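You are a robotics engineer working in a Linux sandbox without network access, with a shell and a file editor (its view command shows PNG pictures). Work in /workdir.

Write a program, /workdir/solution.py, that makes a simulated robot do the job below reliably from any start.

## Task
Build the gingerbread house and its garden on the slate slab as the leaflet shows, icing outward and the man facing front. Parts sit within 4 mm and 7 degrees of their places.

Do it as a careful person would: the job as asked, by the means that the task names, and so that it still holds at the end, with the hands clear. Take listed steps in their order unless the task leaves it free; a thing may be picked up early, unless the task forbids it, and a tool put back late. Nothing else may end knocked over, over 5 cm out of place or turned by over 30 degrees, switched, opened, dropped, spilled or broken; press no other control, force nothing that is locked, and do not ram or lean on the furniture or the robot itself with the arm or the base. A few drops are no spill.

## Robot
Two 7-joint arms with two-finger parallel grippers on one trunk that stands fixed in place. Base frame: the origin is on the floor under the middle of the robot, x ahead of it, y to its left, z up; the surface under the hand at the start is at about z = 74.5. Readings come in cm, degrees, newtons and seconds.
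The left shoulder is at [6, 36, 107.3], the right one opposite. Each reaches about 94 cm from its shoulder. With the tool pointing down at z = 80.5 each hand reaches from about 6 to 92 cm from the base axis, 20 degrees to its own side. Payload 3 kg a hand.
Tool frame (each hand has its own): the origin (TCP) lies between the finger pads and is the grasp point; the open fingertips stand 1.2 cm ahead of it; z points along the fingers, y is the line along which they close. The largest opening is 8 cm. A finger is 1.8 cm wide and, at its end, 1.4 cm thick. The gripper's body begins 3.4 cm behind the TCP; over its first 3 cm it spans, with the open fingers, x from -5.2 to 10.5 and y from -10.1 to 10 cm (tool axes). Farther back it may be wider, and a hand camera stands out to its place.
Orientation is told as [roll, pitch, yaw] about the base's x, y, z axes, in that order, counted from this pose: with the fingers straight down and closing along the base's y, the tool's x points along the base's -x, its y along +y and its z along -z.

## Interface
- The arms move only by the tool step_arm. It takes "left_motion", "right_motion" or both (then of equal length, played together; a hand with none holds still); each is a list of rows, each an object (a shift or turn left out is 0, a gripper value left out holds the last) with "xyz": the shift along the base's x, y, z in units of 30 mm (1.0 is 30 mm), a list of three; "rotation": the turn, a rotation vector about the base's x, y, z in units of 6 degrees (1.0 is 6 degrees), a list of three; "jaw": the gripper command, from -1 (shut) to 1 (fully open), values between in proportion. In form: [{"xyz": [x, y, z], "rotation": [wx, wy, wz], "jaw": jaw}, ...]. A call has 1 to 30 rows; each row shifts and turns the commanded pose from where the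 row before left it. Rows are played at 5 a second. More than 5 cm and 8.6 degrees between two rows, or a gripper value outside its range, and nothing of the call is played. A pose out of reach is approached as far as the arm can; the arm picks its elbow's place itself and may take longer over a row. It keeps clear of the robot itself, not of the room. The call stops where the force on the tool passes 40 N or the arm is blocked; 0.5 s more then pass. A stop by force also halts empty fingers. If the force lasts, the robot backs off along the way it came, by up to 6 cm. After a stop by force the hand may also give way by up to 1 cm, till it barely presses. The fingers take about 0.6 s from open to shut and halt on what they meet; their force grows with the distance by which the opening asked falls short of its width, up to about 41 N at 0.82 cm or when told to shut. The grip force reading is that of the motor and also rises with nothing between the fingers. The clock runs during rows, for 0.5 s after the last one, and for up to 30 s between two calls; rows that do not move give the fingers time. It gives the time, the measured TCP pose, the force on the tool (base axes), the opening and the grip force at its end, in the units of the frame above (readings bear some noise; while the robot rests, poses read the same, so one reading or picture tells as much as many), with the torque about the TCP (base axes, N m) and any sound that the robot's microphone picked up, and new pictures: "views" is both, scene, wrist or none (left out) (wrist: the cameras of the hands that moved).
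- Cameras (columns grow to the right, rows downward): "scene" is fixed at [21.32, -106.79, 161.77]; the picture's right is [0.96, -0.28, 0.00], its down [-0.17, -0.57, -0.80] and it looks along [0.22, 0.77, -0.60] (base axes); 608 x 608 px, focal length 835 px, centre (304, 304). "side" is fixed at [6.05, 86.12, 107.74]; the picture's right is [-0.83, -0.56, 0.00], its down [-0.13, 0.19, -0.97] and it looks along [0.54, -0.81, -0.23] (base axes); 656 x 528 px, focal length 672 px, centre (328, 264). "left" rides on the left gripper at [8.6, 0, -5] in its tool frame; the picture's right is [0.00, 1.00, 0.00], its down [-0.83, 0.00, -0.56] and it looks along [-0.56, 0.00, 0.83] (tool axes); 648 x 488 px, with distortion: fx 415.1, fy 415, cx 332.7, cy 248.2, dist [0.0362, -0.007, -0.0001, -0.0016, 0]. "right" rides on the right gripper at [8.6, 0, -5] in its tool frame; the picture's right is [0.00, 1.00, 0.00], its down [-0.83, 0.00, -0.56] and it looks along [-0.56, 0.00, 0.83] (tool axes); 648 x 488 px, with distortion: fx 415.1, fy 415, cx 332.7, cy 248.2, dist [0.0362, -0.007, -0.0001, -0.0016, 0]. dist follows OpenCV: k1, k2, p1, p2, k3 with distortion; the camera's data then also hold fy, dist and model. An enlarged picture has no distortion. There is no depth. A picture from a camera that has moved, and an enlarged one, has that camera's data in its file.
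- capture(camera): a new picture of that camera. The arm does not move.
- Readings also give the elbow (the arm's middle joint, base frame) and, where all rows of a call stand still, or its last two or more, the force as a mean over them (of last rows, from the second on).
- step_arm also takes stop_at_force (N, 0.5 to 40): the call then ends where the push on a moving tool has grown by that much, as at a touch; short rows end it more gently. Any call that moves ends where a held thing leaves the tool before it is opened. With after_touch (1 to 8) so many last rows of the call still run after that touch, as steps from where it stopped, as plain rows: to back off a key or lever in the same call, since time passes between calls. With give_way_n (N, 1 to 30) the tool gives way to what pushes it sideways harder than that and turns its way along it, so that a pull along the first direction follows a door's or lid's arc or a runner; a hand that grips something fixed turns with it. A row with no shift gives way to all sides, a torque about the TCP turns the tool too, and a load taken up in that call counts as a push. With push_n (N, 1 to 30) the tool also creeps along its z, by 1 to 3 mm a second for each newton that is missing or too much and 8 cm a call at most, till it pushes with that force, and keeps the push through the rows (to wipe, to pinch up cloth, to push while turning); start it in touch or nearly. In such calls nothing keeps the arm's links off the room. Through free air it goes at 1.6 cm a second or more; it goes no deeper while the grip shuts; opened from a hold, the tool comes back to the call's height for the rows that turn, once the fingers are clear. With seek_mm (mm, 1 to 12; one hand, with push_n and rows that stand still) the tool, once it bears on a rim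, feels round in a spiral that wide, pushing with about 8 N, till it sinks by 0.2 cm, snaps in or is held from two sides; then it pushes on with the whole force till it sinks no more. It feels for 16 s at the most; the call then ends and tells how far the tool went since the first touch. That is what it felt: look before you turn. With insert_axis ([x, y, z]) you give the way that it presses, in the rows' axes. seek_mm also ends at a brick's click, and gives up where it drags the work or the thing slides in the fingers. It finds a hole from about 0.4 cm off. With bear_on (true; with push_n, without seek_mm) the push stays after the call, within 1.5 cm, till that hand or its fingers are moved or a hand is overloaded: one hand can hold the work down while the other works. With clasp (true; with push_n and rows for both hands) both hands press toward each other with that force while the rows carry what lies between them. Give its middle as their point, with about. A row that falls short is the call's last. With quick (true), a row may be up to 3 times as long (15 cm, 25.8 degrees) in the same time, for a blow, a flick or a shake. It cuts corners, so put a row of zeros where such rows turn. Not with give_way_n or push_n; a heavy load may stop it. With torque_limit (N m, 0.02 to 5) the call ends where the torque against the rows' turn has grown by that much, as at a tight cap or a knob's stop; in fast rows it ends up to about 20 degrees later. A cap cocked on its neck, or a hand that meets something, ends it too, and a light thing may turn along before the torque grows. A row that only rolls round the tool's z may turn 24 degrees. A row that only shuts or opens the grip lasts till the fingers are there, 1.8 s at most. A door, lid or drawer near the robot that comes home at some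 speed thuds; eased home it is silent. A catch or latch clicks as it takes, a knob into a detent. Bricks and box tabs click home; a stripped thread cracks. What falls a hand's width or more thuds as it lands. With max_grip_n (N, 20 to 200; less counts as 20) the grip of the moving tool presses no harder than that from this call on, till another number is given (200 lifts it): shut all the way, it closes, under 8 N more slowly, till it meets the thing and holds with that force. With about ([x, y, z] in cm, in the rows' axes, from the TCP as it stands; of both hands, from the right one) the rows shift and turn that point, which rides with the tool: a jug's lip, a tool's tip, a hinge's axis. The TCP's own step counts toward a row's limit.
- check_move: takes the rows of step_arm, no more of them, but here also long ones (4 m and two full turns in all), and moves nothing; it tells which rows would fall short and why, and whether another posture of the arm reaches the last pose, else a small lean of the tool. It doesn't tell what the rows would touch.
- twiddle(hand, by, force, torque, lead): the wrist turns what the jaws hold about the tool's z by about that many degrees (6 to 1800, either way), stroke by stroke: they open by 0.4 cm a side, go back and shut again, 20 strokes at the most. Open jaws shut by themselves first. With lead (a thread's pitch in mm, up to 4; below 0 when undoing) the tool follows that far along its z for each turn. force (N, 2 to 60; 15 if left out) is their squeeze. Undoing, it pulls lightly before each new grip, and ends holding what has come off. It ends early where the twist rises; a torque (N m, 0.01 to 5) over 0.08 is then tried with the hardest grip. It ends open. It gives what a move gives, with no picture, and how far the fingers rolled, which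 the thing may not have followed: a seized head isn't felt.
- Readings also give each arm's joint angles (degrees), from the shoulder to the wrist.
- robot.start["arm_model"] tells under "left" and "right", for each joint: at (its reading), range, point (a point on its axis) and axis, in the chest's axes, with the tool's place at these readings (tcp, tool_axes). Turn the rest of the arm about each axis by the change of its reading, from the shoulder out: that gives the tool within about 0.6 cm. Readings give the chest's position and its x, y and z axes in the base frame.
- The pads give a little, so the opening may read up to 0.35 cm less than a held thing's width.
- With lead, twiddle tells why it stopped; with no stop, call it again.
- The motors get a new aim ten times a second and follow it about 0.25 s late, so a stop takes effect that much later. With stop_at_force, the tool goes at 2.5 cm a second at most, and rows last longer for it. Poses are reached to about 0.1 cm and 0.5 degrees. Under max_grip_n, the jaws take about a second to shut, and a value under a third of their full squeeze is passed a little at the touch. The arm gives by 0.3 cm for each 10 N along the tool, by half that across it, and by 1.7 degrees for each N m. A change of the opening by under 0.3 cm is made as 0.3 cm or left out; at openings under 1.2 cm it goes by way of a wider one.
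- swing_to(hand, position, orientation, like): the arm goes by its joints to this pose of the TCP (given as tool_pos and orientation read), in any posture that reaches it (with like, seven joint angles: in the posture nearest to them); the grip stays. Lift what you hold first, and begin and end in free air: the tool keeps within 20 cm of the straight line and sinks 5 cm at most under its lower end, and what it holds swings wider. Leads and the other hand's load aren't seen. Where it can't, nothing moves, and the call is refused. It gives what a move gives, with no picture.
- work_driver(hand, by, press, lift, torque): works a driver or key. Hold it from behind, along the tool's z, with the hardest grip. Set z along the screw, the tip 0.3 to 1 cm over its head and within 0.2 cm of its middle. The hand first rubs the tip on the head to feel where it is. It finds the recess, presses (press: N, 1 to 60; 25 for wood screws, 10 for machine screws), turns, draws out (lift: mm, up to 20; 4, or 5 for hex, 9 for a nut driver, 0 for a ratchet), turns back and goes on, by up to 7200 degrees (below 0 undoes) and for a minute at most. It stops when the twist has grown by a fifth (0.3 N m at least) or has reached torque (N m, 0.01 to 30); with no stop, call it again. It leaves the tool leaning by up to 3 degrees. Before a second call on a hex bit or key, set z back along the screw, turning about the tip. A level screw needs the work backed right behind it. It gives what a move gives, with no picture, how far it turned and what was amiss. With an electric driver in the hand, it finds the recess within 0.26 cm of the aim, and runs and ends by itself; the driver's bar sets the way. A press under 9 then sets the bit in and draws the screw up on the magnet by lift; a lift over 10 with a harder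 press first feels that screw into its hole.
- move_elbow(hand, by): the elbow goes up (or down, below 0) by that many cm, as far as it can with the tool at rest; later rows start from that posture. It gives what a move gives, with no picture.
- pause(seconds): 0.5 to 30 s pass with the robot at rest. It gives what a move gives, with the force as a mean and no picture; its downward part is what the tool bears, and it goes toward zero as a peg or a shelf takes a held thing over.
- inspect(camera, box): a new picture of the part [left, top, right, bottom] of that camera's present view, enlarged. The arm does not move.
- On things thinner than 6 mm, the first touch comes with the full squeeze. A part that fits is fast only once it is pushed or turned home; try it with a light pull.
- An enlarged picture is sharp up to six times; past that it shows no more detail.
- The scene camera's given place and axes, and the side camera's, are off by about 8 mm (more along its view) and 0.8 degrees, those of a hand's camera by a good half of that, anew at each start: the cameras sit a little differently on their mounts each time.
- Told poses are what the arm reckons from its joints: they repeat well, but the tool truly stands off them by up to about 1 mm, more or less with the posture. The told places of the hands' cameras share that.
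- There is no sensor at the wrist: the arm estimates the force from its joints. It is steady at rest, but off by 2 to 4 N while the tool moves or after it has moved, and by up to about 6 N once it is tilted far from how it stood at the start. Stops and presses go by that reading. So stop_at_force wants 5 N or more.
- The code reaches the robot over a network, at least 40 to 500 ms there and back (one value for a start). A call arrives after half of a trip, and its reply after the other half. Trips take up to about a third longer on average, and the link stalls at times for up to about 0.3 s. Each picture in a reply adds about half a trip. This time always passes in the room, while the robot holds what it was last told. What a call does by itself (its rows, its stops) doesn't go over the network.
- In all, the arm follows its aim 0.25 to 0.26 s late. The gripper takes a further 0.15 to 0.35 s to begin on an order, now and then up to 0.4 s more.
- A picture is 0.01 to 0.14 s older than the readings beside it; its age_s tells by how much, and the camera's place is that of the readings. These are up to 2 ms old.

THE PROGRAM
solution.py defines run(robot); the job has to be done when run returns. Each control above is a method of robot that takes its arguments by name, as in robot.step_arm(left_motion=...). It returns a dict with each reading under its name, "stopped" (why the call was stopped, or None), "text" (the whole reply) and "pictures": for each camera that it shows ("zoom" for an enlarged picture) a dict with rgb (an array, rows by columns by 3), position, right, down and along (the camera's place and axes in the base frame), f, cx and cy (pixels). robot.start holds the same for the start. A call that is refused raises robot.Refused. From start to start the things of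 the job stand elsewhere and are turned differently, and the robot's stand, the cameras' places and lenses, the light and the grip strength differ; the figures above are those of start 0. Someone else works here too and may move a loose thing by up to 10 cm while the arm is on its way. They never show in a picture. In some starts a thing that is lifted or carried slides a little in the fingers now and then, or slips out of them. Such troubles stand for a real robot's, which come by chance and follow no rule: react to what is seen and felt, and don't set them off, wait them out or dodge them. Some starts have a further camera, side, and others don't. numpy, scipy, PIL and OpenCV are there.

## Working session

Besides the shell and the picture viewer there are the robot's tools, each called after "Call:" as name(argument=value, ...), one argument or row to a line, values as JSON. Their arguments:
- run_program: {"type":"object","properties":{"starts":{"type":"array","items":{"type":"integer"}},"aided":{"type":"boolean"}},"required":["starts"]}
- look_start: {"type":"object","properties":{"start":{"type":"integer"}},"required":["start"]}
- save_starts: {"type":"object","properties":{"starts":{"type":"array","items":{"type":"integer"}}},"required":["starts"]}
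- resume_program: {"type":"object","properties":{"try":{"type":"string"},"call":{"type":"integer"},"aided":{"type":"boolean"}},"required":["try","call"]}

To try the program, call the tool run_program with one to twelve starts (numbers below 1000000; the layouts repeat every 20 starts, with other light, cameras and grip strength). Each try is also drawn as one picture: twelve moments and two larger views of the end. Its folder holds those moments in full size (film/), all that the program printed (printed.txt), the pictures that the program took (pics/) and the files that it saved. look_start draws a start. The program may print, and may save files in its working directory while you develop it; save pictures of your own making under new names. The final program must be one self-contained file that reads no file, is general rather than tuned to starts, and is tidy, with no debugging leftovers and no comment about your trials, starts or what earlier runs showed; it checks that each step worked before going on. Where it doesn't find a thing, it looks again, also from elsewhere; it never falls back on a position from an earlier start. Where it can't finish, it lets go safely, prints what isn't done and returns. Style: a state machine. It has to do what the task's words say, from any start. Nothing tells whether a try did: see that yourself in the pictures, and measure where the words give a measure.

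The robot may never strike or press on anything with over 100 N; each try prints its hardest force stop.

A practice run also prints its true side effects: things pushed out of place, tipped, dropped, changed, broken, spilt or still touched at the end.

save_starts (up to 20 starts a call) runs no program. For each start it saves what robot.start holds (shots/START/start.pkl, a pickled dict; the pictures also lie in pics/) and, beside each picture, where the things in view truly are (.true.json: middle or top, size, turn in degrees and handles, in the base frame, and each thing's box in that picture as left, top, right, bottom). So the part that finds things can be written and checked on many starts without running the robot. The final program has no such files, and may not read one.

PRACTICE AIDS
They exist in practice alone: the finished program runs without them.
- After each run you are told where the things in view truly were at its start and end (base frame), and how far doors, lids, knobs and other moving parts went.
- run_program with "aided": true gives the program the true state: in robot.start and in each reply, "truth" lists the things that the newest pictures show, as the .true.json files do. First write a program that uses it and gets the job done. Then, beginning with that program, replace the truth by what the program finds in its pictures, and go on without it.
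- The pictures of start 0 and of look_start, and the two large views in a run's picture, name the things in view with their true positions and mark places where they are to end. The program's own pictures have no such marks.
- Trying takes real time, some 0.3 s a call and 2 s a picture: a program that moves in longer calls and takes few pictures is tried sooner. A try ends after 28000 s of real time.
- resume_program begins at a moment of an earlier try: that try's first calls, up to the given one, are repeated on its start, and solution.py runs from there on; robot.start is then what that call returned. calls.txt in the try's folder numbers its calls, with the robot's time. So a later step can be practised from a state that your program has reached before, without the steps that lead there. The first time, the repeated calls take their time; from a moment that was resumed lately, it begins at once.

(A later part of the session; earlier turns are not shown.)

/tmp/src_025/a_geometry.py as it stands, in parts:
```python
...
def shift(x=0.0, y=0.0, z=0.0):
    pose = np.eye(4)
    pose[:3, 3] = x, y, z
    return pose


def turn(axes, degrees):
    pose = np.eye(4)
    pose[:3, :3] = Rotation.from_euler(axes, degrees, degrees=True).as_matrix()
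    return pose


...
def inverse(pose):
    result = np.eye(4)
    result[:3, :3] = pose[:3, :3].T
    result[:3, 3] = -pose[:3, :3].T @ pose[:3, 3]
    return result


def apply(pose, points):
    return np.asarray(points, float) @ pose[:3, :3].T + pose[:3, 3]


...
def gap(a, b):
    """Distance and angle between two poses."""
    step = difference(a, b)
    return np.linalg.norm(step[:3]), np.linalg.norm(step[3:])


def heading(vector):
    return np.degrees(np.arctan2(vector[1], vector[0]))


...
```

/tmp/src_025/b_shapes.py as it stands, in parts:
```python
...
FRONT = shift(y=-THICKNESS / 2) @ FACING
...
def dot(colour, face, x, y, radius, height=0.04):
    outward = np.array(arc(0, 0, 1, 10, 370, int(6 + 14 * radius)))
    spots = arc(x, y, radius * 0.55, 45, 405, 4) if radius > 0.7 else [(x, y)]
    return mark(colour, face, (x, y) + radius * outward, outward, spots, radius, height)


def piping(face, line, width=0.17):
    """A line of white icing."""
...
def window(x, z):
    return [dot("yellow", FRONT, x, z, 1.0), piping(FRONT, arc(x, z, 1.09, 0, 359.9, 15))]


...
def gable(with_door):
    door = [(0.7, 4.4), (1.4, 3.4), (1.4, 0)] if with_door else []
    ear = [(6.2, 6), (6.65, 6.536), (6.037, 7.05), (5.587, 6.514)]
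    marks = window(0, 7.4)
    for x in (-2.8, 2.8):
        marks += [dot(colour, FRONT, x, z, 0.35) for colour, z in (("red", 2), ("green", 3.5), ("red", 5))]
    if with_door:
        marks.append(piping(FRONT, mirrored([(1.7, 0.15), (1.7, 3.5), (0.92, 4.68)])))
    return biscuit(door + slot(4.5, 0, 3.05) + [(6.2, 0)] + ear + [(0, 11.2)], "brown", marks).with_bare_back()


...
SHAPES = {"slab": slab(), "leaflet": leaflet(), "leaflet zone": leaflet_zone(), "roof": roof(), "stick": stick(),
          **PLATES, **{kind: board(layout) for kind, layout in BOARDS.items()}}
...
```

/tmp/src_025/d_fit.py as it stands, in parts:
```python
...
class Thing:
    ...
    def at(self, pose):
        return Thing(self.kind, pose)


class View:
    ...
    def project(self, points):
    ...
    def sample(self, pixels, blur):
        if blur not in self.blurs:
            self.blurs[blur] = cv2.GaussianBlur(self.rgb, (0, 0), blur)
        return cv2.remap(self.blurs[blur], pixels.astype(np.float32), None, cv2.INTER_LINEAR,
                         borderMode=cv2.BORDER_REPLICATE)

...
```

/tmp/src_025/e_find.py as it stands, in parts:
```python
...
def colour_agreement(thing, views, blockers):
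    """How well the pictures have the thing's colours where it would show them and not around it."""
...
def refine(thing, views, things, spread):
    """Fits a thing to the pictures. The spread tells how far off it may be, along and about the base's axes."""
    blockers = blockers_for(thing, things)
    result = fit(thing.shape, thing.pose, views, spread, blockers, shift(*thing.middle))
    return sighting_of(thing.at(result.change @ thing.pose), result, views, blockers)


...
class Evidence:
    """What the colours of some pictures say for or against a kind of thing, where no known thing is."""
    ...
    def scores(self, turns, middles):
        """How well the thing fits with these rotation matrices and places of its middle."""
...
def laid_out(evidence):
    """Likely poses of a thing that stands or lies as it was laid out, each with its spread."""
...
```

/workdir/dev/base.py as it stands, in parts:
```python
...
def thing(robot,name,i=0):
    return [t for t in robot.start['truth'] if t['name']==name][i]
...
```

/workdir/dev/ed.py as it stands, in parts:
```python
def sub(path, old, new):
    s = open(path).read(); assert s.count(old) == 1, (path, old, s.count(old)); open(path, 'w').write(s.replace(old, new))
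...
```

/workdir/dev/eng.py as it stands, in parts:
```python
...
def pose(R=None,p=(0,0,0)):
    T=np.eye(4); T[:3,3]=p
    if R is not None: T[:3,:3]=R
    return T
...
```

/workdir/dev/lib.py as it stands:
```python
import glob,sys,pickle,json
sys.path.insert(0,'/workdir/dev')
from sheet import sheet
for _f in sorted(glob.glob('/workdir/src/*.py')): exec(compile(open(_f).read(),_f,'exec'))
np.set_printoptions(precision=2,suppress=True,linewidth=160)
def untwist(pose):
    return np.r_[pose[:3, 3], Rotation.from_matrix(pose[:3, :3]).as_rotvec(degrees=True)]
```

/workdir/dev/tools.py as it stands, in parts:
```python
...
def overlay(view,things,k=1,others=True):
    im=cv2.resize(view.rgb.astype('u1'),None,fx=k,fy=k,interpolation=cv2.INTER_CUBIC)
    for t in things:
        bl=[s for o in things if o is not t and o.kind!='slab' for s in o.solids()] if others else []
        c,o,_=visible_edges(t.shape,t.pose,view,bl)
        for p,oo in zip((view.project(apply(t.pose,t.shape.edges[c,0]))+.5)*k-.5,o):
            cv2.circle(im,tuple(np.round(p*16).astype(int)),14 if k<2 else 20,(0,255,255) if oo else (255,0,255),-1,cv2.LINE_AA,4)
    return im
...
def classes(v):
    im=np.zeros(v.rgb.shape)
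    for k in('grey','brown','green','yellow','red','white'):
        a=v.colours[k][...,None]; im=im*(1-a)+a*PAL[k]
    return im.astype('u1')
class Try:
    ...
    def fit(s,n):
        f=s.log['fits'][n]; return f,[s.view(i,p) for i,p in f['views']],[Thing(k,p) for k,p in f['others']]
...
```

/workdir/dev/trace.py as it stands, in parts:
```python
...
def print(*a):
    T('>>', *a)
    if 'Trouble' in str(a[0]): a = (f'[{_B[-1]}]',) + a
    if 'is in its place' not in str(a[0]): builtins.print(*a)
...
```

View /tmp/s.png

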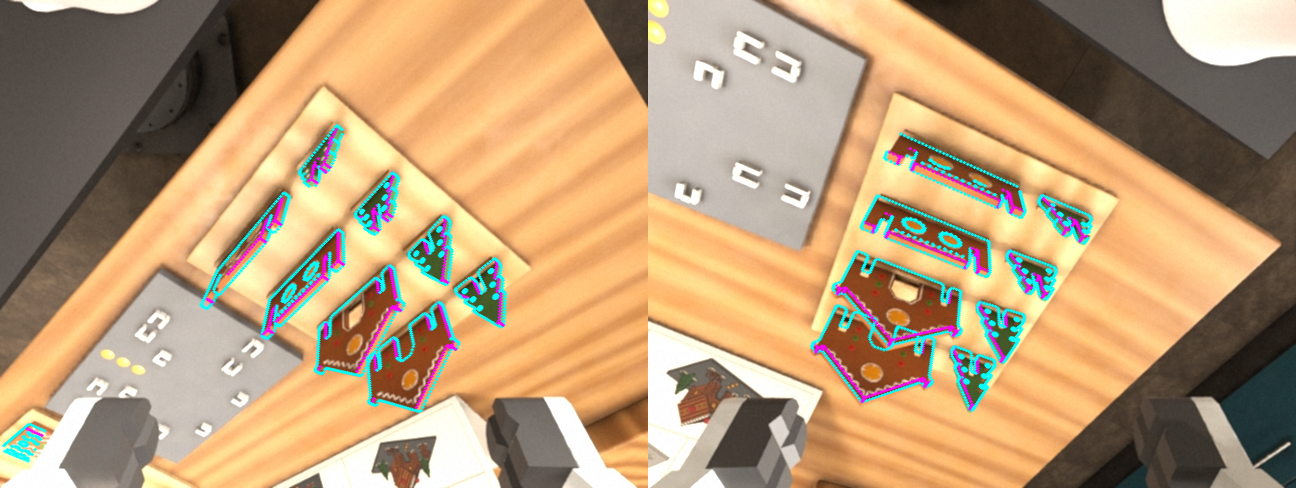

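```bash
cd /workdir; export PYTHONPATH=dev:/tmp:$PYTHONPATH; cat > /tmp/t1.py <<'E'
from tools import *
R=Try('026_start114')
k=[i for i,f in enumerate(R.log['fits']) if len(f.get('kinds',[]))==13][0]
f,V,O=R.fit(k)
print([v.cast for v in V])
for kind,p in f['found']:
    if 'gable' in kind:
      for q in (p,p@turn('z',180)):
        for kk in ('door gable','plain gable'):
            t=Thing(kk,q); r=fit(t.shape,q,V,(0.5,.5,.3,.5,.5,4),[],shift(*t.middle)); t=t.at(r.change@q)
            s=refine(Thing(kk,q),V,O,(0.5,.5,.3,.5,.5,4))
            print(kind,s.thing.pose[:3,3].round(1),q[:3,0].round(2),kk,round(s.merit,2),round(s.seen),round(s.weight),'support',round(r.support,2),'col',round(colour_agreement(t,V,[]),2))
for kk in ('door gable','plain gable'):
    E=Evidence(kk,V,O)
    for p,s in laid_out(E): print(kk,p[:3,3].round(1),round(heading(p[:3,0])),E.scores(p[:3,:3],apply(p,SHAPES[kk].middle)[None]).round(2))
cv2.imwrite('/tmp/s.png',np.vstack([np.hstack([cv2.resize(v.rgb[200:440,130:490].astype('u1'),None,fx=2,fy=2) for v in V[:2]]),np.hstack([cv2.resize(classes(v)[200:440,130:490],None,fx=2,fy=2) for v in V[:2]])])[...,::-1])
E
python3 /tmp/t1.py
```

```text
[array([0.05, 0.05], dtype=float32), array([0.05, 0.05], dtype=float32), array([0.06, 0.05], dtype=float32), array([0.06, 0.05], dtype=float32)]
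door gable [54.  25.4 74.9] [-0.08  1.    0.  ] door gable 0.4 456 14 support 0.52 col 0.77
door gable [54.  25.4 74.9] [-0.08  1.    0.  ] plain gable 0.38 399 3 support 0.59 col 0.64
door gable [54.  25.4 74.9] [ 0.08 -1.   -0.  ] door gable 0.3 642 -42 support 0.45 col 0.68
door gable [54.  25.4 74.9] [ 0.08 -1.   -0.  ] plain gable 0.39 565 11 support 0.5 col 0.78
plain gable [45.9 24.7 74.8] [-0.08  1.    0.01] door gable 0.34 431 -12 support 0.56 col 0.61
plain gable [45.9 24.7 74.8] [-0.08  1.    0.01] plain gable 0.38 374 5 support 0.6 col 0.64
plain gable [45.9 24.7 74.8] [ 0.08 -1.   -0.01] door gable 0.38 608 4 support 0.48 col 0.78
plain gable [45.9 24.7 74.8] [ 0.08 -1.   -0.01] plain gable 0.35 532 -12 support 0.5 col 0.69
door gable [45.6 24.6 75.3] -81 [4.04]
door gable [54.  25.2 75.3] -81 [4.]
door gable [54.6 25.8 75.3] 90 [2.9]
door gable [50.4 28.8 75.3] 27 [2.72]
door gable [ 31.2 -43.8  75.3] 45 [2.7]
door gable [53.4 25.2 75.3] -54 [2.7]
door gable [ 25.2 -44.4  75.3] 108 [2.69]
door gable [ 33.  -31.2  75.3] 180 [2.59]
plain gable [54.  25.2 75.3] -90 [4.36]
plain gable [46.2 24.6 75.3] -81 [3.54]
plain gable [54.6 25.8 75.3] -63 [2.94]
plain gable [51.  22.8 75.3] -9 [2.76]
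plain gable [49.8 27.6 75.3] 36 [2.65]
plain gable [51.6 25.8 75.3] 63 [2.63]
plain gable [ 30.  -45.   75.3] 180 [2.62]
plain gable [48.6 20.4 75.3] -45 [2.58]
```

View /tmp/s.png

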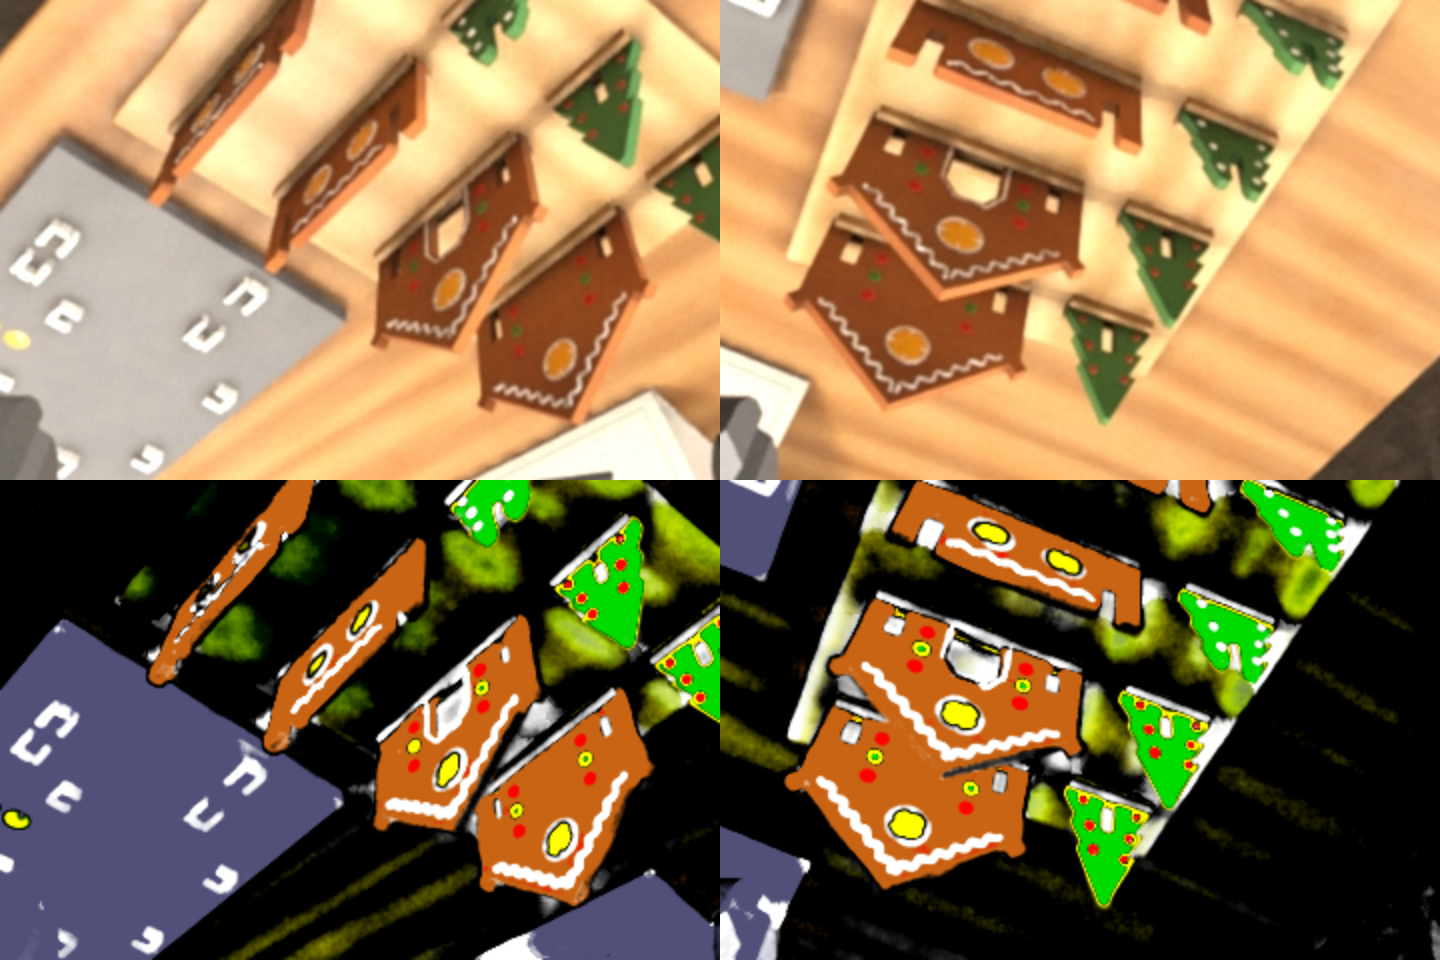

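```bash
cd /workdir; export PYTHONPATH=dev:/tmp:$PYTHONPATH; cat > /tmp/t1.py <<'E'
from tools import *
R=Try('026_start114')
k=[i for i,f in enumerate(R.log['fits']) if len(f.get('kinds',[]))==13][0]
f,V,O=R.fit(k)
for kind,p in f['found']: print(kind,p[:3,3].round(1),round(heading(p[:3,0])))
T=[Thing('door gable',shift(45.7,24.5,75.3)@turn('z',-85)),Thing('plain gable',shift(53.7,25.2,75.3)@turn('z',-85))]
for t in T:
    for vs in [V]+[[v] for v in V]:
        s=refine(t,vs,O,(0.5,.5,.3,.5,.5,4)); s2=refine(t,vs,O+T,(0.5,.5,.3,.5,.5,4))
        print(t.kind,[v.index for v in vs],s.thing.pose[:3,3].round(2),round(s.merit,2),round(s.seen),'| with other',round(s2.merit,2),round(s2.seen))
ims=[overlay(v,T,2) for v in V]
cv2.imwrite('/tmp/s.png',cv2.resize(np.vstack([np.hstack(ims[:2]),np.hstack(ims[2:])]),None,fx=.75,fy=.75,interpolation=cv2.INTER_AREA)[...,::-1])
E
python3 /tmp/t1.py; head -30 runs/026_start114/trace.txt; tail -1 runs/026_start114/trace.txt
```

```text
stick [ 46.7 -33.6  76.6] 177
roof [ 35.3 -27.5  75.5] -93
roof [ 32.3 -44.8  75.3] 105
fence [ 52.9 -38.9  75.2] 86
man [ 53.4 -29.   75.4] -94
wall [31.5 23.4 75.6] -85
short tree [37.5 35.6 75.1] -83
wall [38.4 24.1 75.2] -85
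tall tree [52.8 37.  75.2] -85
tall tree [45.  36.3 75. ] -79
short tree [30.4 35.  75.1] -84
door gable [54.  25.4 74.9] 95
plain gable [45.9 24.7 74.8] 94
door gable [12, 13, 14, 15] [45.92 24.73 74.79] 0.38 609 | with other 0.38 609
door gable [12] [45.95 24.69 74.81] 0.47 300 | with other 0.47 300
door gable [13] [46.12 24.78 75.22] 0.52 309 | with other 0.53 309
door gable [14] [45.7 24.5 75.3] 0.0 0 | with other 0.0 0
door gable [15] [45.7 24.5 75.3] 0.0 0 | with other 0.0 0
plain gable [12, 13, 14, 15] [53.99 25.41 74.87] 0.39 566 | with other 0.42 515
plain gable [12] [54.08 25.32 74.8 ] 0.53 272 | with other 0.55 264
plain gable [13] [54.23 25.45 75.22] 0.51 278 | with other 0.58 249
plain gable [14] [53.57 25.37 75.38] 0.18 9 | with other 0.18 9
plain gable [15] [53.7 25.2 75.3] 0.0 0 | with other 0.0 0
find_slab [] call 0 t None real 0
   identify#0 v[0] 1/1 2s slab [38.9 -3.  75.6] up [-0.01  0.    1.  ]
calibrate [] call 3 t 3.5 real 5
   fit#1 slab v[1] agree 0.56 seen 822 [-0.62 -0.08  0.05  0.11 -0.59 -0.02]
   fit#2 slab v[2] agree 0.59 seen 558 [-0.76 -0.07  0.03 -0.03 -0.3  -0.22]
   fit#3 slab v[3] agree 0.55 seen 594 [-0.32 -0.15  0.2   0.22  0.19 -0.12]
   fit#4 slab v[4] agree 0.56 seen 577 [-0.08  0.36  0.09  0.35  0.88 -0.05]
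   fit#5 slab v[5] agree 0.52 seen 832 [ 0.07  0.22  0.18  0.15  0.18 -0.02]
   fit#6 slab v[6] agree 0.55 seen 843 [-1.59  0.34 -0.39 -0.05  0.26  0.26]
   fit#7 slab v[7] agree 0.59 seen 621 [-1.32 -0.14 -0.44 -0.33  0.4   0.07]
   fit#8 slab v[8] agree 0.61 seen 635 [-0.67  0.99 -0.35  0.32  0.53  0.28]
   fit#9 slab v[9] agree 0.61 seen 550 [ 0.25  0.43 -0.46  0.3  -0.17  0.05]
   fit#10 slab v[10] agree 0.50 seen 840 [-0.03  0.93  0.06  0.99  1.09  0.44]
   fit#11 slab v[1] agree 0.56 seen 822 [ 0.02  0.01 -0.14  0.06 -0.3   0.  ]
   fit#12 slab v[2] agree 0.59 seen 559 [ 0.07 -0.   -0.04  0.04  0.02 -0.07]
   fit#13 slab v[3] agree 0.54 seen 614 [-0.01  0.01  0.02 -0.11  0.25 -0.09]
   fit#14 slab v[4] agree 0.56 seen 580 [ 0.07 -0.01  0.05  0.29  0.59  0.12]
   fit#15 slab v[5] agree 0.52 seen 832 [ 0.25  0.    0.04 -0.05 -0.05  0.05]
   fit#16 slab v[6] agree 0.55 seen 843 [-0.08  0.1  -0.03  0.22 -0.07 -0.05]
   fit#17 slab v[7] agree 0.63 seen 596 [-0.03 -0.02 -0.01  0.07  0.15 -0.04]
   fit#18 slab v[8] agree 0.60 seen 647 [-0.01 -0.02 -0.    0.06  0.14 -0.  ]
   fit#19 slab v[9] agree 0.62 seen 560 [-0.03 -0.04 -0.02 -0.12  0.16 -0.01]
   fit#20 slab v[10] agree 0.56 seen 835 [ 0.05 -0.14 -0.01 -0.06  0.15 -0.1 ]
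find_leaflet [] call 47 t 65.3 real 67
survey [] call 51 t 71.9 real 74
   identify#21 v[12, 13, 14, 15] 13/13 14s 
choose [] call 60 t 82.9 real 100
locate [left wall] call 60 t 82.9 real 100
   fit#22 slab v[16, 17] agree 0.37 seen 154 [ 0.21  0.04 -0.01 -0.02 -0.04  0.  ]
   fit#23 wall v[17] agree 0.68 seen 229 [ 0.06  0.07 -0.33  0.31  1.   -0.51]
mounts [array([ 0.28, -0.4 , -0.02, -0.1 , -0.26, -0.14]), array([-0.64, -0.09, -0.49, -0.11, -0.48,  0.03])] casts [array([0.05, 0.05], dtype=float32), array([0.06, 0.05], dtype=float32)] slab [ 38.4   -2.86  75.9    0.     0.   -87.16]
```

View /tmp/s.png

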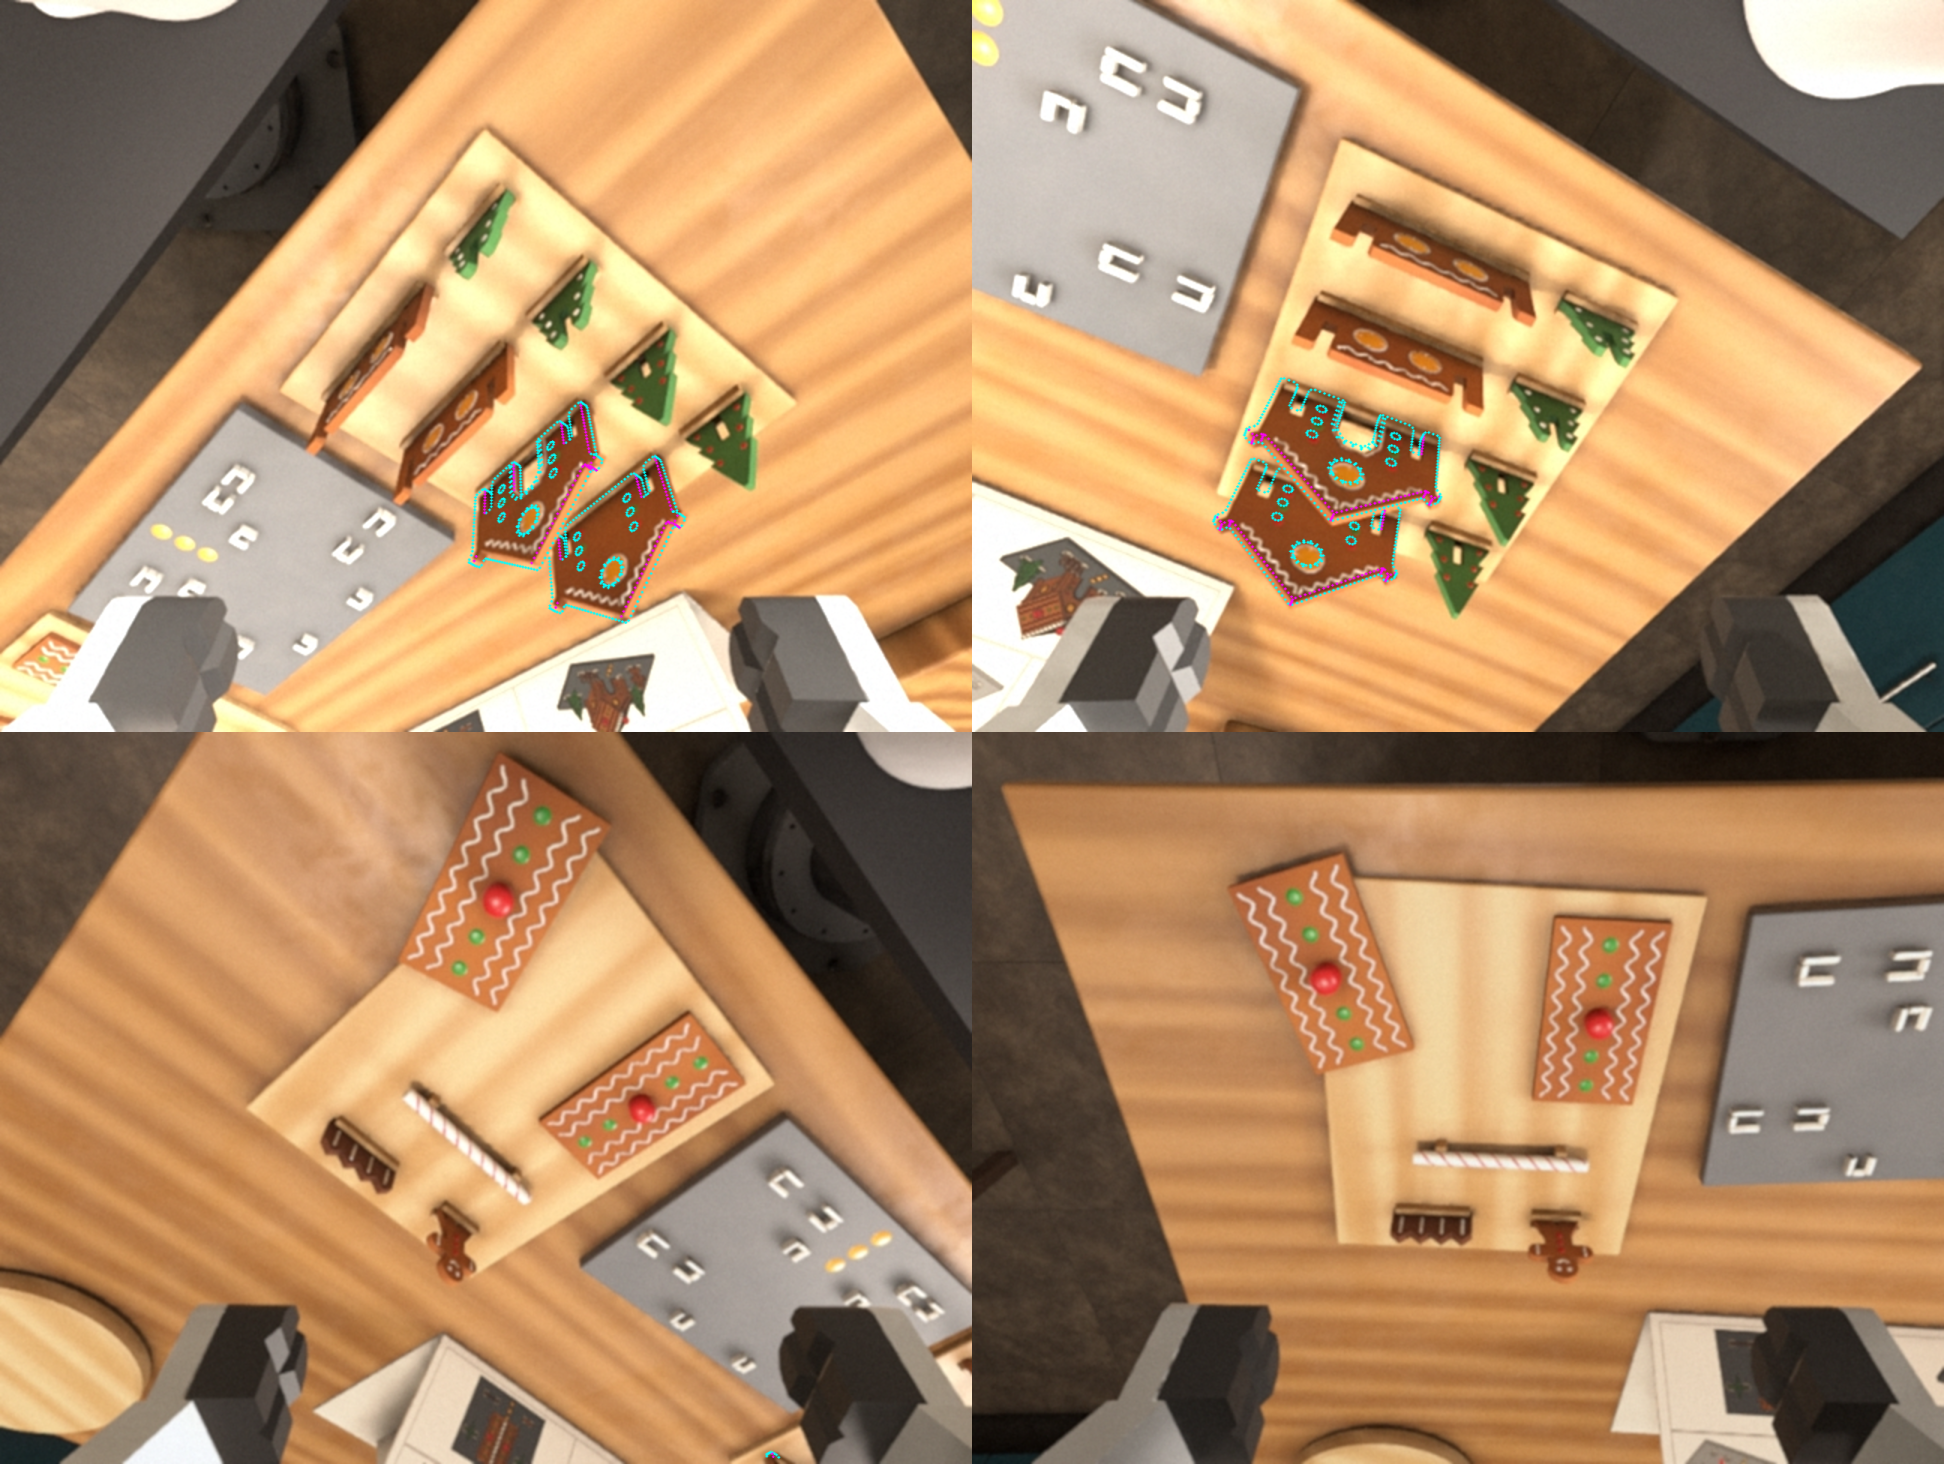

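```bash
cd /workdir; export PYTHONPATH=dev:/tmp:$PYTHONPATH; cat > /tmp/t2.py <<'E'
from tools import *
runs=sorted(glob.glob('/workdir/runs/026_*')+glob.glob('/workdir/runs/02[04]_*')+glob.glob('/workdir/runs/019_*'))[::-1]
for d in runs[int(sys.argv[1])::2]:
    n=d.split('/')[-1]; R=Try(n)
    k=[i for i,f in enumerate(R.log['fits']) if len(f.get('kinds',[]))==13][0]
    f,V,O=R.fit(k); P=[Thing(*x) for x in f['found']]
    if n.startswith('026'):
        P=P[:-2]+[Thing('door gable',shift(45.7,24.5,75.3)@turn('z',-85)),Thing('plain gable',shift(53.7,25.2,75.3)@turn('z',-85))]
    slab=[o for o in O if o.kind=='slab'][0]
    def ev():
        S=[refine(p,V,O,(0.5,.5,.3,.5,.5,4)) for p in P]
        return f"mean {np.mean([s.merit for s in S]):.3f} min {min(s.merit for s in S):.2f} gables {[round(float(s.merit),2) for s in S if 'gable' in s.thing.kind]}"
    a=ev(); m=[]
    for v in V:
        s=refine(slab,[v],O,(0.12, 0.12, 0.12, 0.1, 0.1, 0.15)); m.append(round(float(s.merit),2))
        if s.confirmed: v.pose=slab.pose@inverse(s.thing.pose)@v.pose
    print(n,a,'|',ev(),m,flush=True)
E
(OMP_NUM_THREADS=1 python3 /tmp/t2.py 0 > /tmp/o0 & OMP_NUM_THREADS=1 python3 /tmp/t2.py 1 > /tmp/o1; wait); cat /tmp/o0 /tmp/o1
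```

```text
026_start114 mean 0.504 min 0.38 gables [0.38, 0.39] | mean 0.588 min 0.49 gables [0.49, 0.52] [0.5, 0.46, 0.48, 0.58]
024_start56 mean 0.635 min 0.54 gables [0.56, 0.55] | mean 0.631 min 0.55 gables [0.57, 0.55] [0.56, 0.58, 0.5, 0.58]
024_start52 mean 0.551 min 0.32 gables [0.46, 0.32] | mean 0.550 min 0.33 gables [0.46, 0.33] [0.5, 0.56, 0.56, 0.48]
020_start42 mean 0.629 min 0.47 gables [0.56, 0.47] | mean 0.624 min 0.47 gables [0.55, 0.47] [0.52, 0.54, 0.59, 0.65]
020_start40 mean 0.617 min 0.47 gables [0.53, 0.51] | mean 0.617 min 0.48 gables [0.54, 0.53] [0.51, 0.54, 0.54, 0.48]
020_start38 mean 0.623 min 0.50 gables [0.54, 0.52] | mean 0.591 min 0.45 gables [0.52, 0.49] [0.62, 0.63, 0.56, 0.42]
020_start36 mean 0.555 min 0.41 gables [0.43, 0.43] | mean 0.537 min 0.35 gables [0.4, 0.39] [0.37, 0.44, 0.49, 0.63]
020_start34 mean 0.667 min 0.54 gables [0.62, 0.57] | mean 0.663 min 0.57 gables [0.57, 0.57] [0.55, 0.55, 0.59, 0.65]
020_start32 mean 0.611 min 0.37 gables [0.53, 0.37] | mean 0.619 min 0.40 gables [0.54, 0.4] [0.55, 0.51, 0.55, 0.52]
024_start58 mean 0.655 min 0.41 gables [0.57, 0.56] | mean 0.651 min 0.34 gables [0.57, 0.57] [0.64, 0.63, 0.6, 0.56]
024_start55 mean 0.608 min 0.44 gables [0.48, 0.44] | mean 0.615 min 0.44 gables [0.49, 0.44] [0.53, 0.54, 0.59, 0.61]
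020_start43 mean 0.606 min 0.16 gables [0.53, 0.51] | mean 0.596 min 0.16 gables [0.53, 0.52] [0.51, 0.51, 0.48, 0.63]
020_start41 mean 0.660 min 0.56 gables [0.59, 0.57] | mean 0.659 min 0.57 gables [0.6, 0.58] [0.53, 0.56, 0.57, 0.62]
020_start39 mean 0.620 min 0.44 gables [0.52, 0.44] | mean 0.618 min 0.46 gables [0.52, 0.46] [0.56, 0.56, 0.48, 0.61]
020_start37 mean 0.634 min 0.47 gables [0.49, 0.47] | mean 0.631 min 0.47 gables [0.47, 0.47] [0.51, 0.52, 0.56, 0.64]
020_start35 mean 0.594 min 0.41 gables [0.45, 0.41] | mean 0.598 min 0.42 gables [0.46, 0.42] [0.51, 0.56, 0.59, 0.57]
020_start33 mean 0.645 min 0.48 gables [0.59, 0.48] | mean 0.607 min 0.47 gables [0.55, 0.47] [0.57, 0.57, 0.59, 0.55]Traceback (most recent call last):
  File "/tmp/t2.py", line 5, in <module>
    k=[i for i,f in enumerate(R.log['fits']) if len(f.get('kinds',[]))==13][0]
      ~~~~~~~~~~~~~~~~~~~~~~~~~~~~~~~~~~~~~~~~~~~~~~~~~~~~~~~~~~~~~~~~~~~~~^^^
IndexError: list index out of range
Traceback (most recent call last):
  File "/tmp/t2.py", line 5, in <module>
    k=[i for i,f in enumerate(R.log['fits']) if len(f.get('kinds',[]))==13][0]
      ~~~~~~~~~~~~~~~~~~~~~~~~~~~~~~~~~~~~~~~~~~~~~~~~~~~~~~~~~~~~~~~~~~~~~^^^
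IndexError: list index out of range
```

```bash
cd /workdir; export PYTHONPATH=dev:/tmp:$PYTHONPATH; cat > /tmp/t3.py <<'E'
from tools import *
ims=[]
for n in ['024_start56','020_start34','020_start41','024_start58']:
    R=Try(n)
    for k,f in enumerate(R.log['fits']):
        if 'gable' in f.get('kind','') and f['views'] and R.log['views'][f['views'][0][0]]['state']=='locate' and f['merit']>.55:
            f,V,O=R.fit(k); v=V[0]; P=f['result']
            if (v.eye-P[:3,3])@P[:3,1]>0: continue
            xs,zs=np.meshgrid(np.arange(-7,7,1/60),np.arange(11.5,-.5,-1/60))
            pts=apply(P,np.stack([xs,np.full_like(xs,-.40),zs],-1).reshape(-1,3))
            im=v.sample(v.project(pts).reshape(*xs.shape,2),0.5).astype('u1')
            for x in range(-6,7): cv2.line(im,((x+7)*60,0),((x+7)*60,719),(0,255,255),1)
            for z in range(0,12): cv2.line(im,(0,int((11.5-z)*60)),(839,int((11.5-z)*60)),(0,255,255),1)
            ims.append(im); print(n,k,f['kind'],round(f['merit'],2))
ims=ims[:4]
cv2.imwrite('/tmp/s.png',np.vstack([np.hstack(ims[:2]),np.hstack(ims[2:4])])[...,::-1])
E
python3 /tmp/t3.py
```

```text
024_start56 79 door gable 0.7
024_start56 93 plain gable 0.69
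020_start34 52 door gable 0.69
020_start34 66 plain gable 0.73
020_start41 53 door gable 0.69
020_start41 67 plain gable 0.72
024_start58 79 door gable 0.7
024_start58 93 plain gable 0.74
```

View /tmp/s.png

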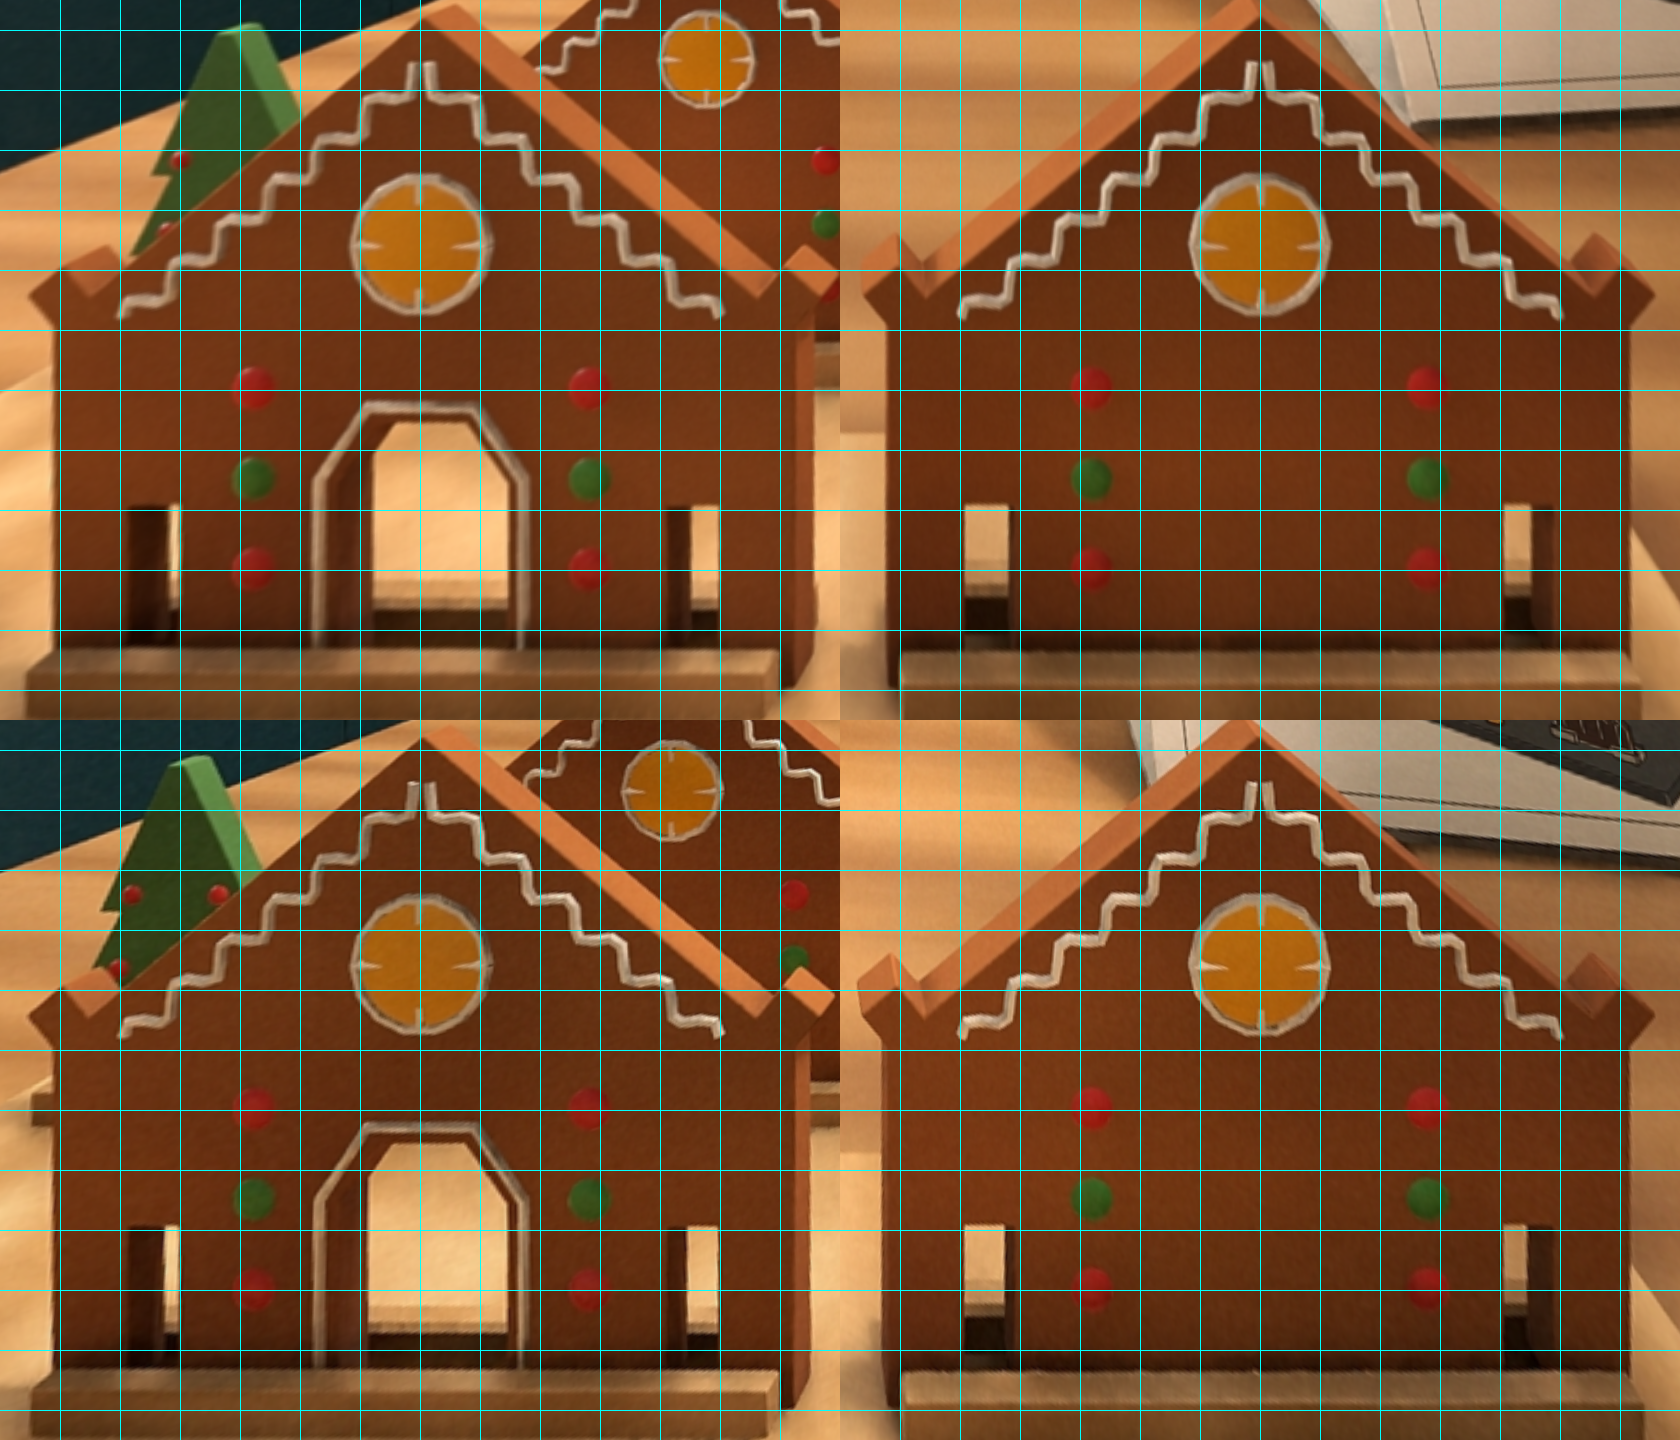

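```bash
cd /workdir; export PYTHONPATH=dev:/tmp:$PYTHONPATH; python3 - <<'E'
from ed import *
sub('src/b_shapes.py','''    marks = window(0, 7.4)
    for x in (-2.8, 2.8):
        marks += [dot(colour, FRONT, x, z, 0.35) for colour, z in (("red", 2), ("green", 3.5), ("red", 5))]
''','''    stairs = [(x + 0.803 * i, z - 0.675 * i) for i in range(7) for x, z in ((0.13, 10.52), (0.22, 9.87))][:-1]
    marks = window(0, 7.4)
    for side in (-1, 1):
        marks += [dot(colour, FRONT, 2.8 * side, z, 0.35) for colour, z in (("red", 2), ("green", 3.5), ("red", 5))]
        marks.append(piping(FRONT, np.multiply(stairs, (side, 1))))
''')
E
cat > /tmp/gb.py <<'E'
from tools import *
TW={'door gable':'plain gable','plain gable':'door gable'}
for d in sorted(glob.glob('/workdir/runs/02[046]_*'))[::-1][int(sys.argv[1])::2]:
    n=d.split('/')[-1]; R=Try(n); o=[]; last=None
    for k,f in enumerate(R.log['fits']):
        if 'gable' in f.get('kind','') and f['views'] and f['merit']>.4 and 'spread' in f and (st:=R.log['views'][f['views'][0][0]]['state']) in('check','locate','review','search'):
            key=(f['kind'],f['views'][0][0])
            if key==last: continue
            last=key
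            f,V,O=R.fit(k); a=refine(Thing(f['kind'],f['result']),V,O,f['spread']); b=refine(Thing(TW[f['kind']],f['result']),V,O,f['spread'])
            o.append(f"{f['kind'][0]}{st[0]} {f['merit']:.2f}>{a.merit:.2f} d{gap(a.thing.pose,f['result'])[0]:.2f} {a.weight-b.weight:+.0f}")
    print(n[4:],' | '.join(o),flush=True)
E
(OMP_NUM_THREADS=1 python3 /tmp/gb.py 0 > /tmp/o0 & OMP_NUM_THREADS=1 python3 /tmp/gb.py 1 > /tmp/o1; wait); cat /tmp/o0 /tmp/o1
```

```text
start114 dl 0.58>0.58 d0.02 -15
start56 ds 0.65>0.66 d0.00 +27 | ps 0.69>0.71 d0.00 +65 | dl 0.70>0.73 d0.01 +31 | dc 0.62>0.63 d0.00 +8 | pl 0.69>0.71 d0.00 +48 | pc 0.60>0.63 d0.00 +41
start52 ds 0.50>0.52 d0.00 +19 | ps 0.50>0.51 d0.02 +52 | dl 0.67>0.70 d0.01 +35 | ps 0.61>0.61 d0.01 +14 | dc 0.65>0.67 d0.02 +49 | pl 0.59>0.63 d0.01 +42 | pc 0.70>0.70 d0.00 +14
start42 dl 0.67>0.70 d0.01 +32 | dc 0.73>0.76 d0.00 +47 | pl 0.68>0.71 d0.01 +45 | pc 0.73>0.73 d0.00 +10
start40 dl 0.70>0.72 d0.01 +33 | dc 0.70>0.73 d0.01 +44 | pl 0.71>0.74 d0.01 +48 | pc 0.62>0.66 d0.00 +49
start38 dl 0.69>0.72 d0.01 +35 | dc 0.58>0.61 d0.01 +25 | pl 0.68>0.71 d0.00 +44 | pc 0.75>0.76 d0.00 +7
start36 dl 0.66>0.69 d0.01 +26 | dc 0.63>0.63 d0.00 +11 | pl 0.61>0.65 d0.01 +44 | pc 0.61>0.64 d0.00 +41
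start34 dl 0.69>0.72 d0.02 +32 | dc 0.69>0.69 d0.00 +23 | pl 0.73>0.75 d0.01 +46 | pc 0.62>0.65 d0.00 +45
start32 ds 0.64>0.65 d0.00 +50 | ps 0.60>0.64 d0.01 +63 | ps 0.62>0.65 d0.00 +51 | ds 0.61>0.62 d0.01 +41 | dl 0.71>0.74 d0.01 +39 | dc 0.62>0.64 d0.00 +39 | pl 0.65>0.69 d0.01 +46 | pc 0.76>0.76 d0.00 +12
start58 ds 0.64>0.65 d0.00 +17 | ps 0.65>0.67 d0.00 +41 | dl 0.70>0.73 d0.01 +36 | dc 0.65>0.68 d0.00 +35 | pl 0.74>0.77 d0.00 +49 | pc 0.76>0.76 d0.00 +9
start55 ds 0.58>0.59 d0.00 +16 | ps 0.56>0.58 d0.00 +65 | dl 0.70>0.73 d0.01 +37 | dc 0.63>0.66 d0.00 +38 | pl 0.70>0.72 d0.01 +47 | pc 0.75>0.75 d0.00 +10
start43 dl 0.67>0.70 d0.01 +34 | dc 0.69>0.71 d0.00 +43 | pl 0.72>0.75 d0.00 +49 | pc 0.62>0.65 d0.01 +54
start41 dl 0.69>0.72 d0.01 +35 | dc 0.76>0.78 d0.00 +49 | pl 0.72>0.75 d0.01 +50 | pc 0.81>0.81 d0.00 +10
start39 dl 0.69>0.71 d0.01 +35 | dc 0.67>0.70 d0.00 +44 | pl 0.62>0.67 d0.00 +45 | pc 0.62>0.65 d0.00 +49
start37 dl 0.69>0.71 d0.01 +31 | dc 0.74>0.76 d0.00 +45 | pl 0.66>0.70 d0.01 +45 | pc 0.65>0.68 d0.01 +45 | ps 0.61>0.63 d0.03 +1 | pl 0.67>0.71 d0.01 +57 | pr 0.64>0.64 d0.00 +38 | dr 0.47>0.48 d0.01 +39 | ps 0.50>0.52 d0.01 +39 | ds 0.59>0.61 d0.07 -0 | ps 0.61>0.69 d0.51 +0 | ds 0.46>0.48 d0.01 +22 | dl 0.61>0.64 d0.14 +33 | pl 0.60>0.64 d0.00 +53 | ps 0.56>0.56 d0.06 -0 | ds 0.68>0.69 d0.03 +8 | ps 0.63>0.63 d0.01 +12 | ds 0.41>0.41 d0.02 +9 | ps 0.56>0.56 d0.00 +54 | ds 0.57>0.58 d0.00 +12 | ps 0.58>0.59 d0.00 +59 | ds 0.58>0.60 d0.00 +44 | ps 0.57>0.58 d0.00 +57 | ds 0.56>0.57 d0.00 +18 | ps 0.64>0.65 d0.09 +11 | ds 0.49>0.49 d0.00 +11
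start35 dl 0.66>0.68 d0.02 +28 | dc 0.62>0.65 d0.00 +41 | pl 0.67>0.71 d0.02 +45 | pc 0.76>0.76 d0.00 +13
start33 dl 0.71>0.73 d0.01 +37 | dc 0.71>0.73 d0.00 +43 | pl 0.69>0.72 d0.00 +44 | ds 0.62>0.63 d0.00 +37 | ps 0.75>0.75 d0.00 +99 | pl 0.74>0.77 d0.00 +58 | pc 0.63>0.66 d0.00 +37
```

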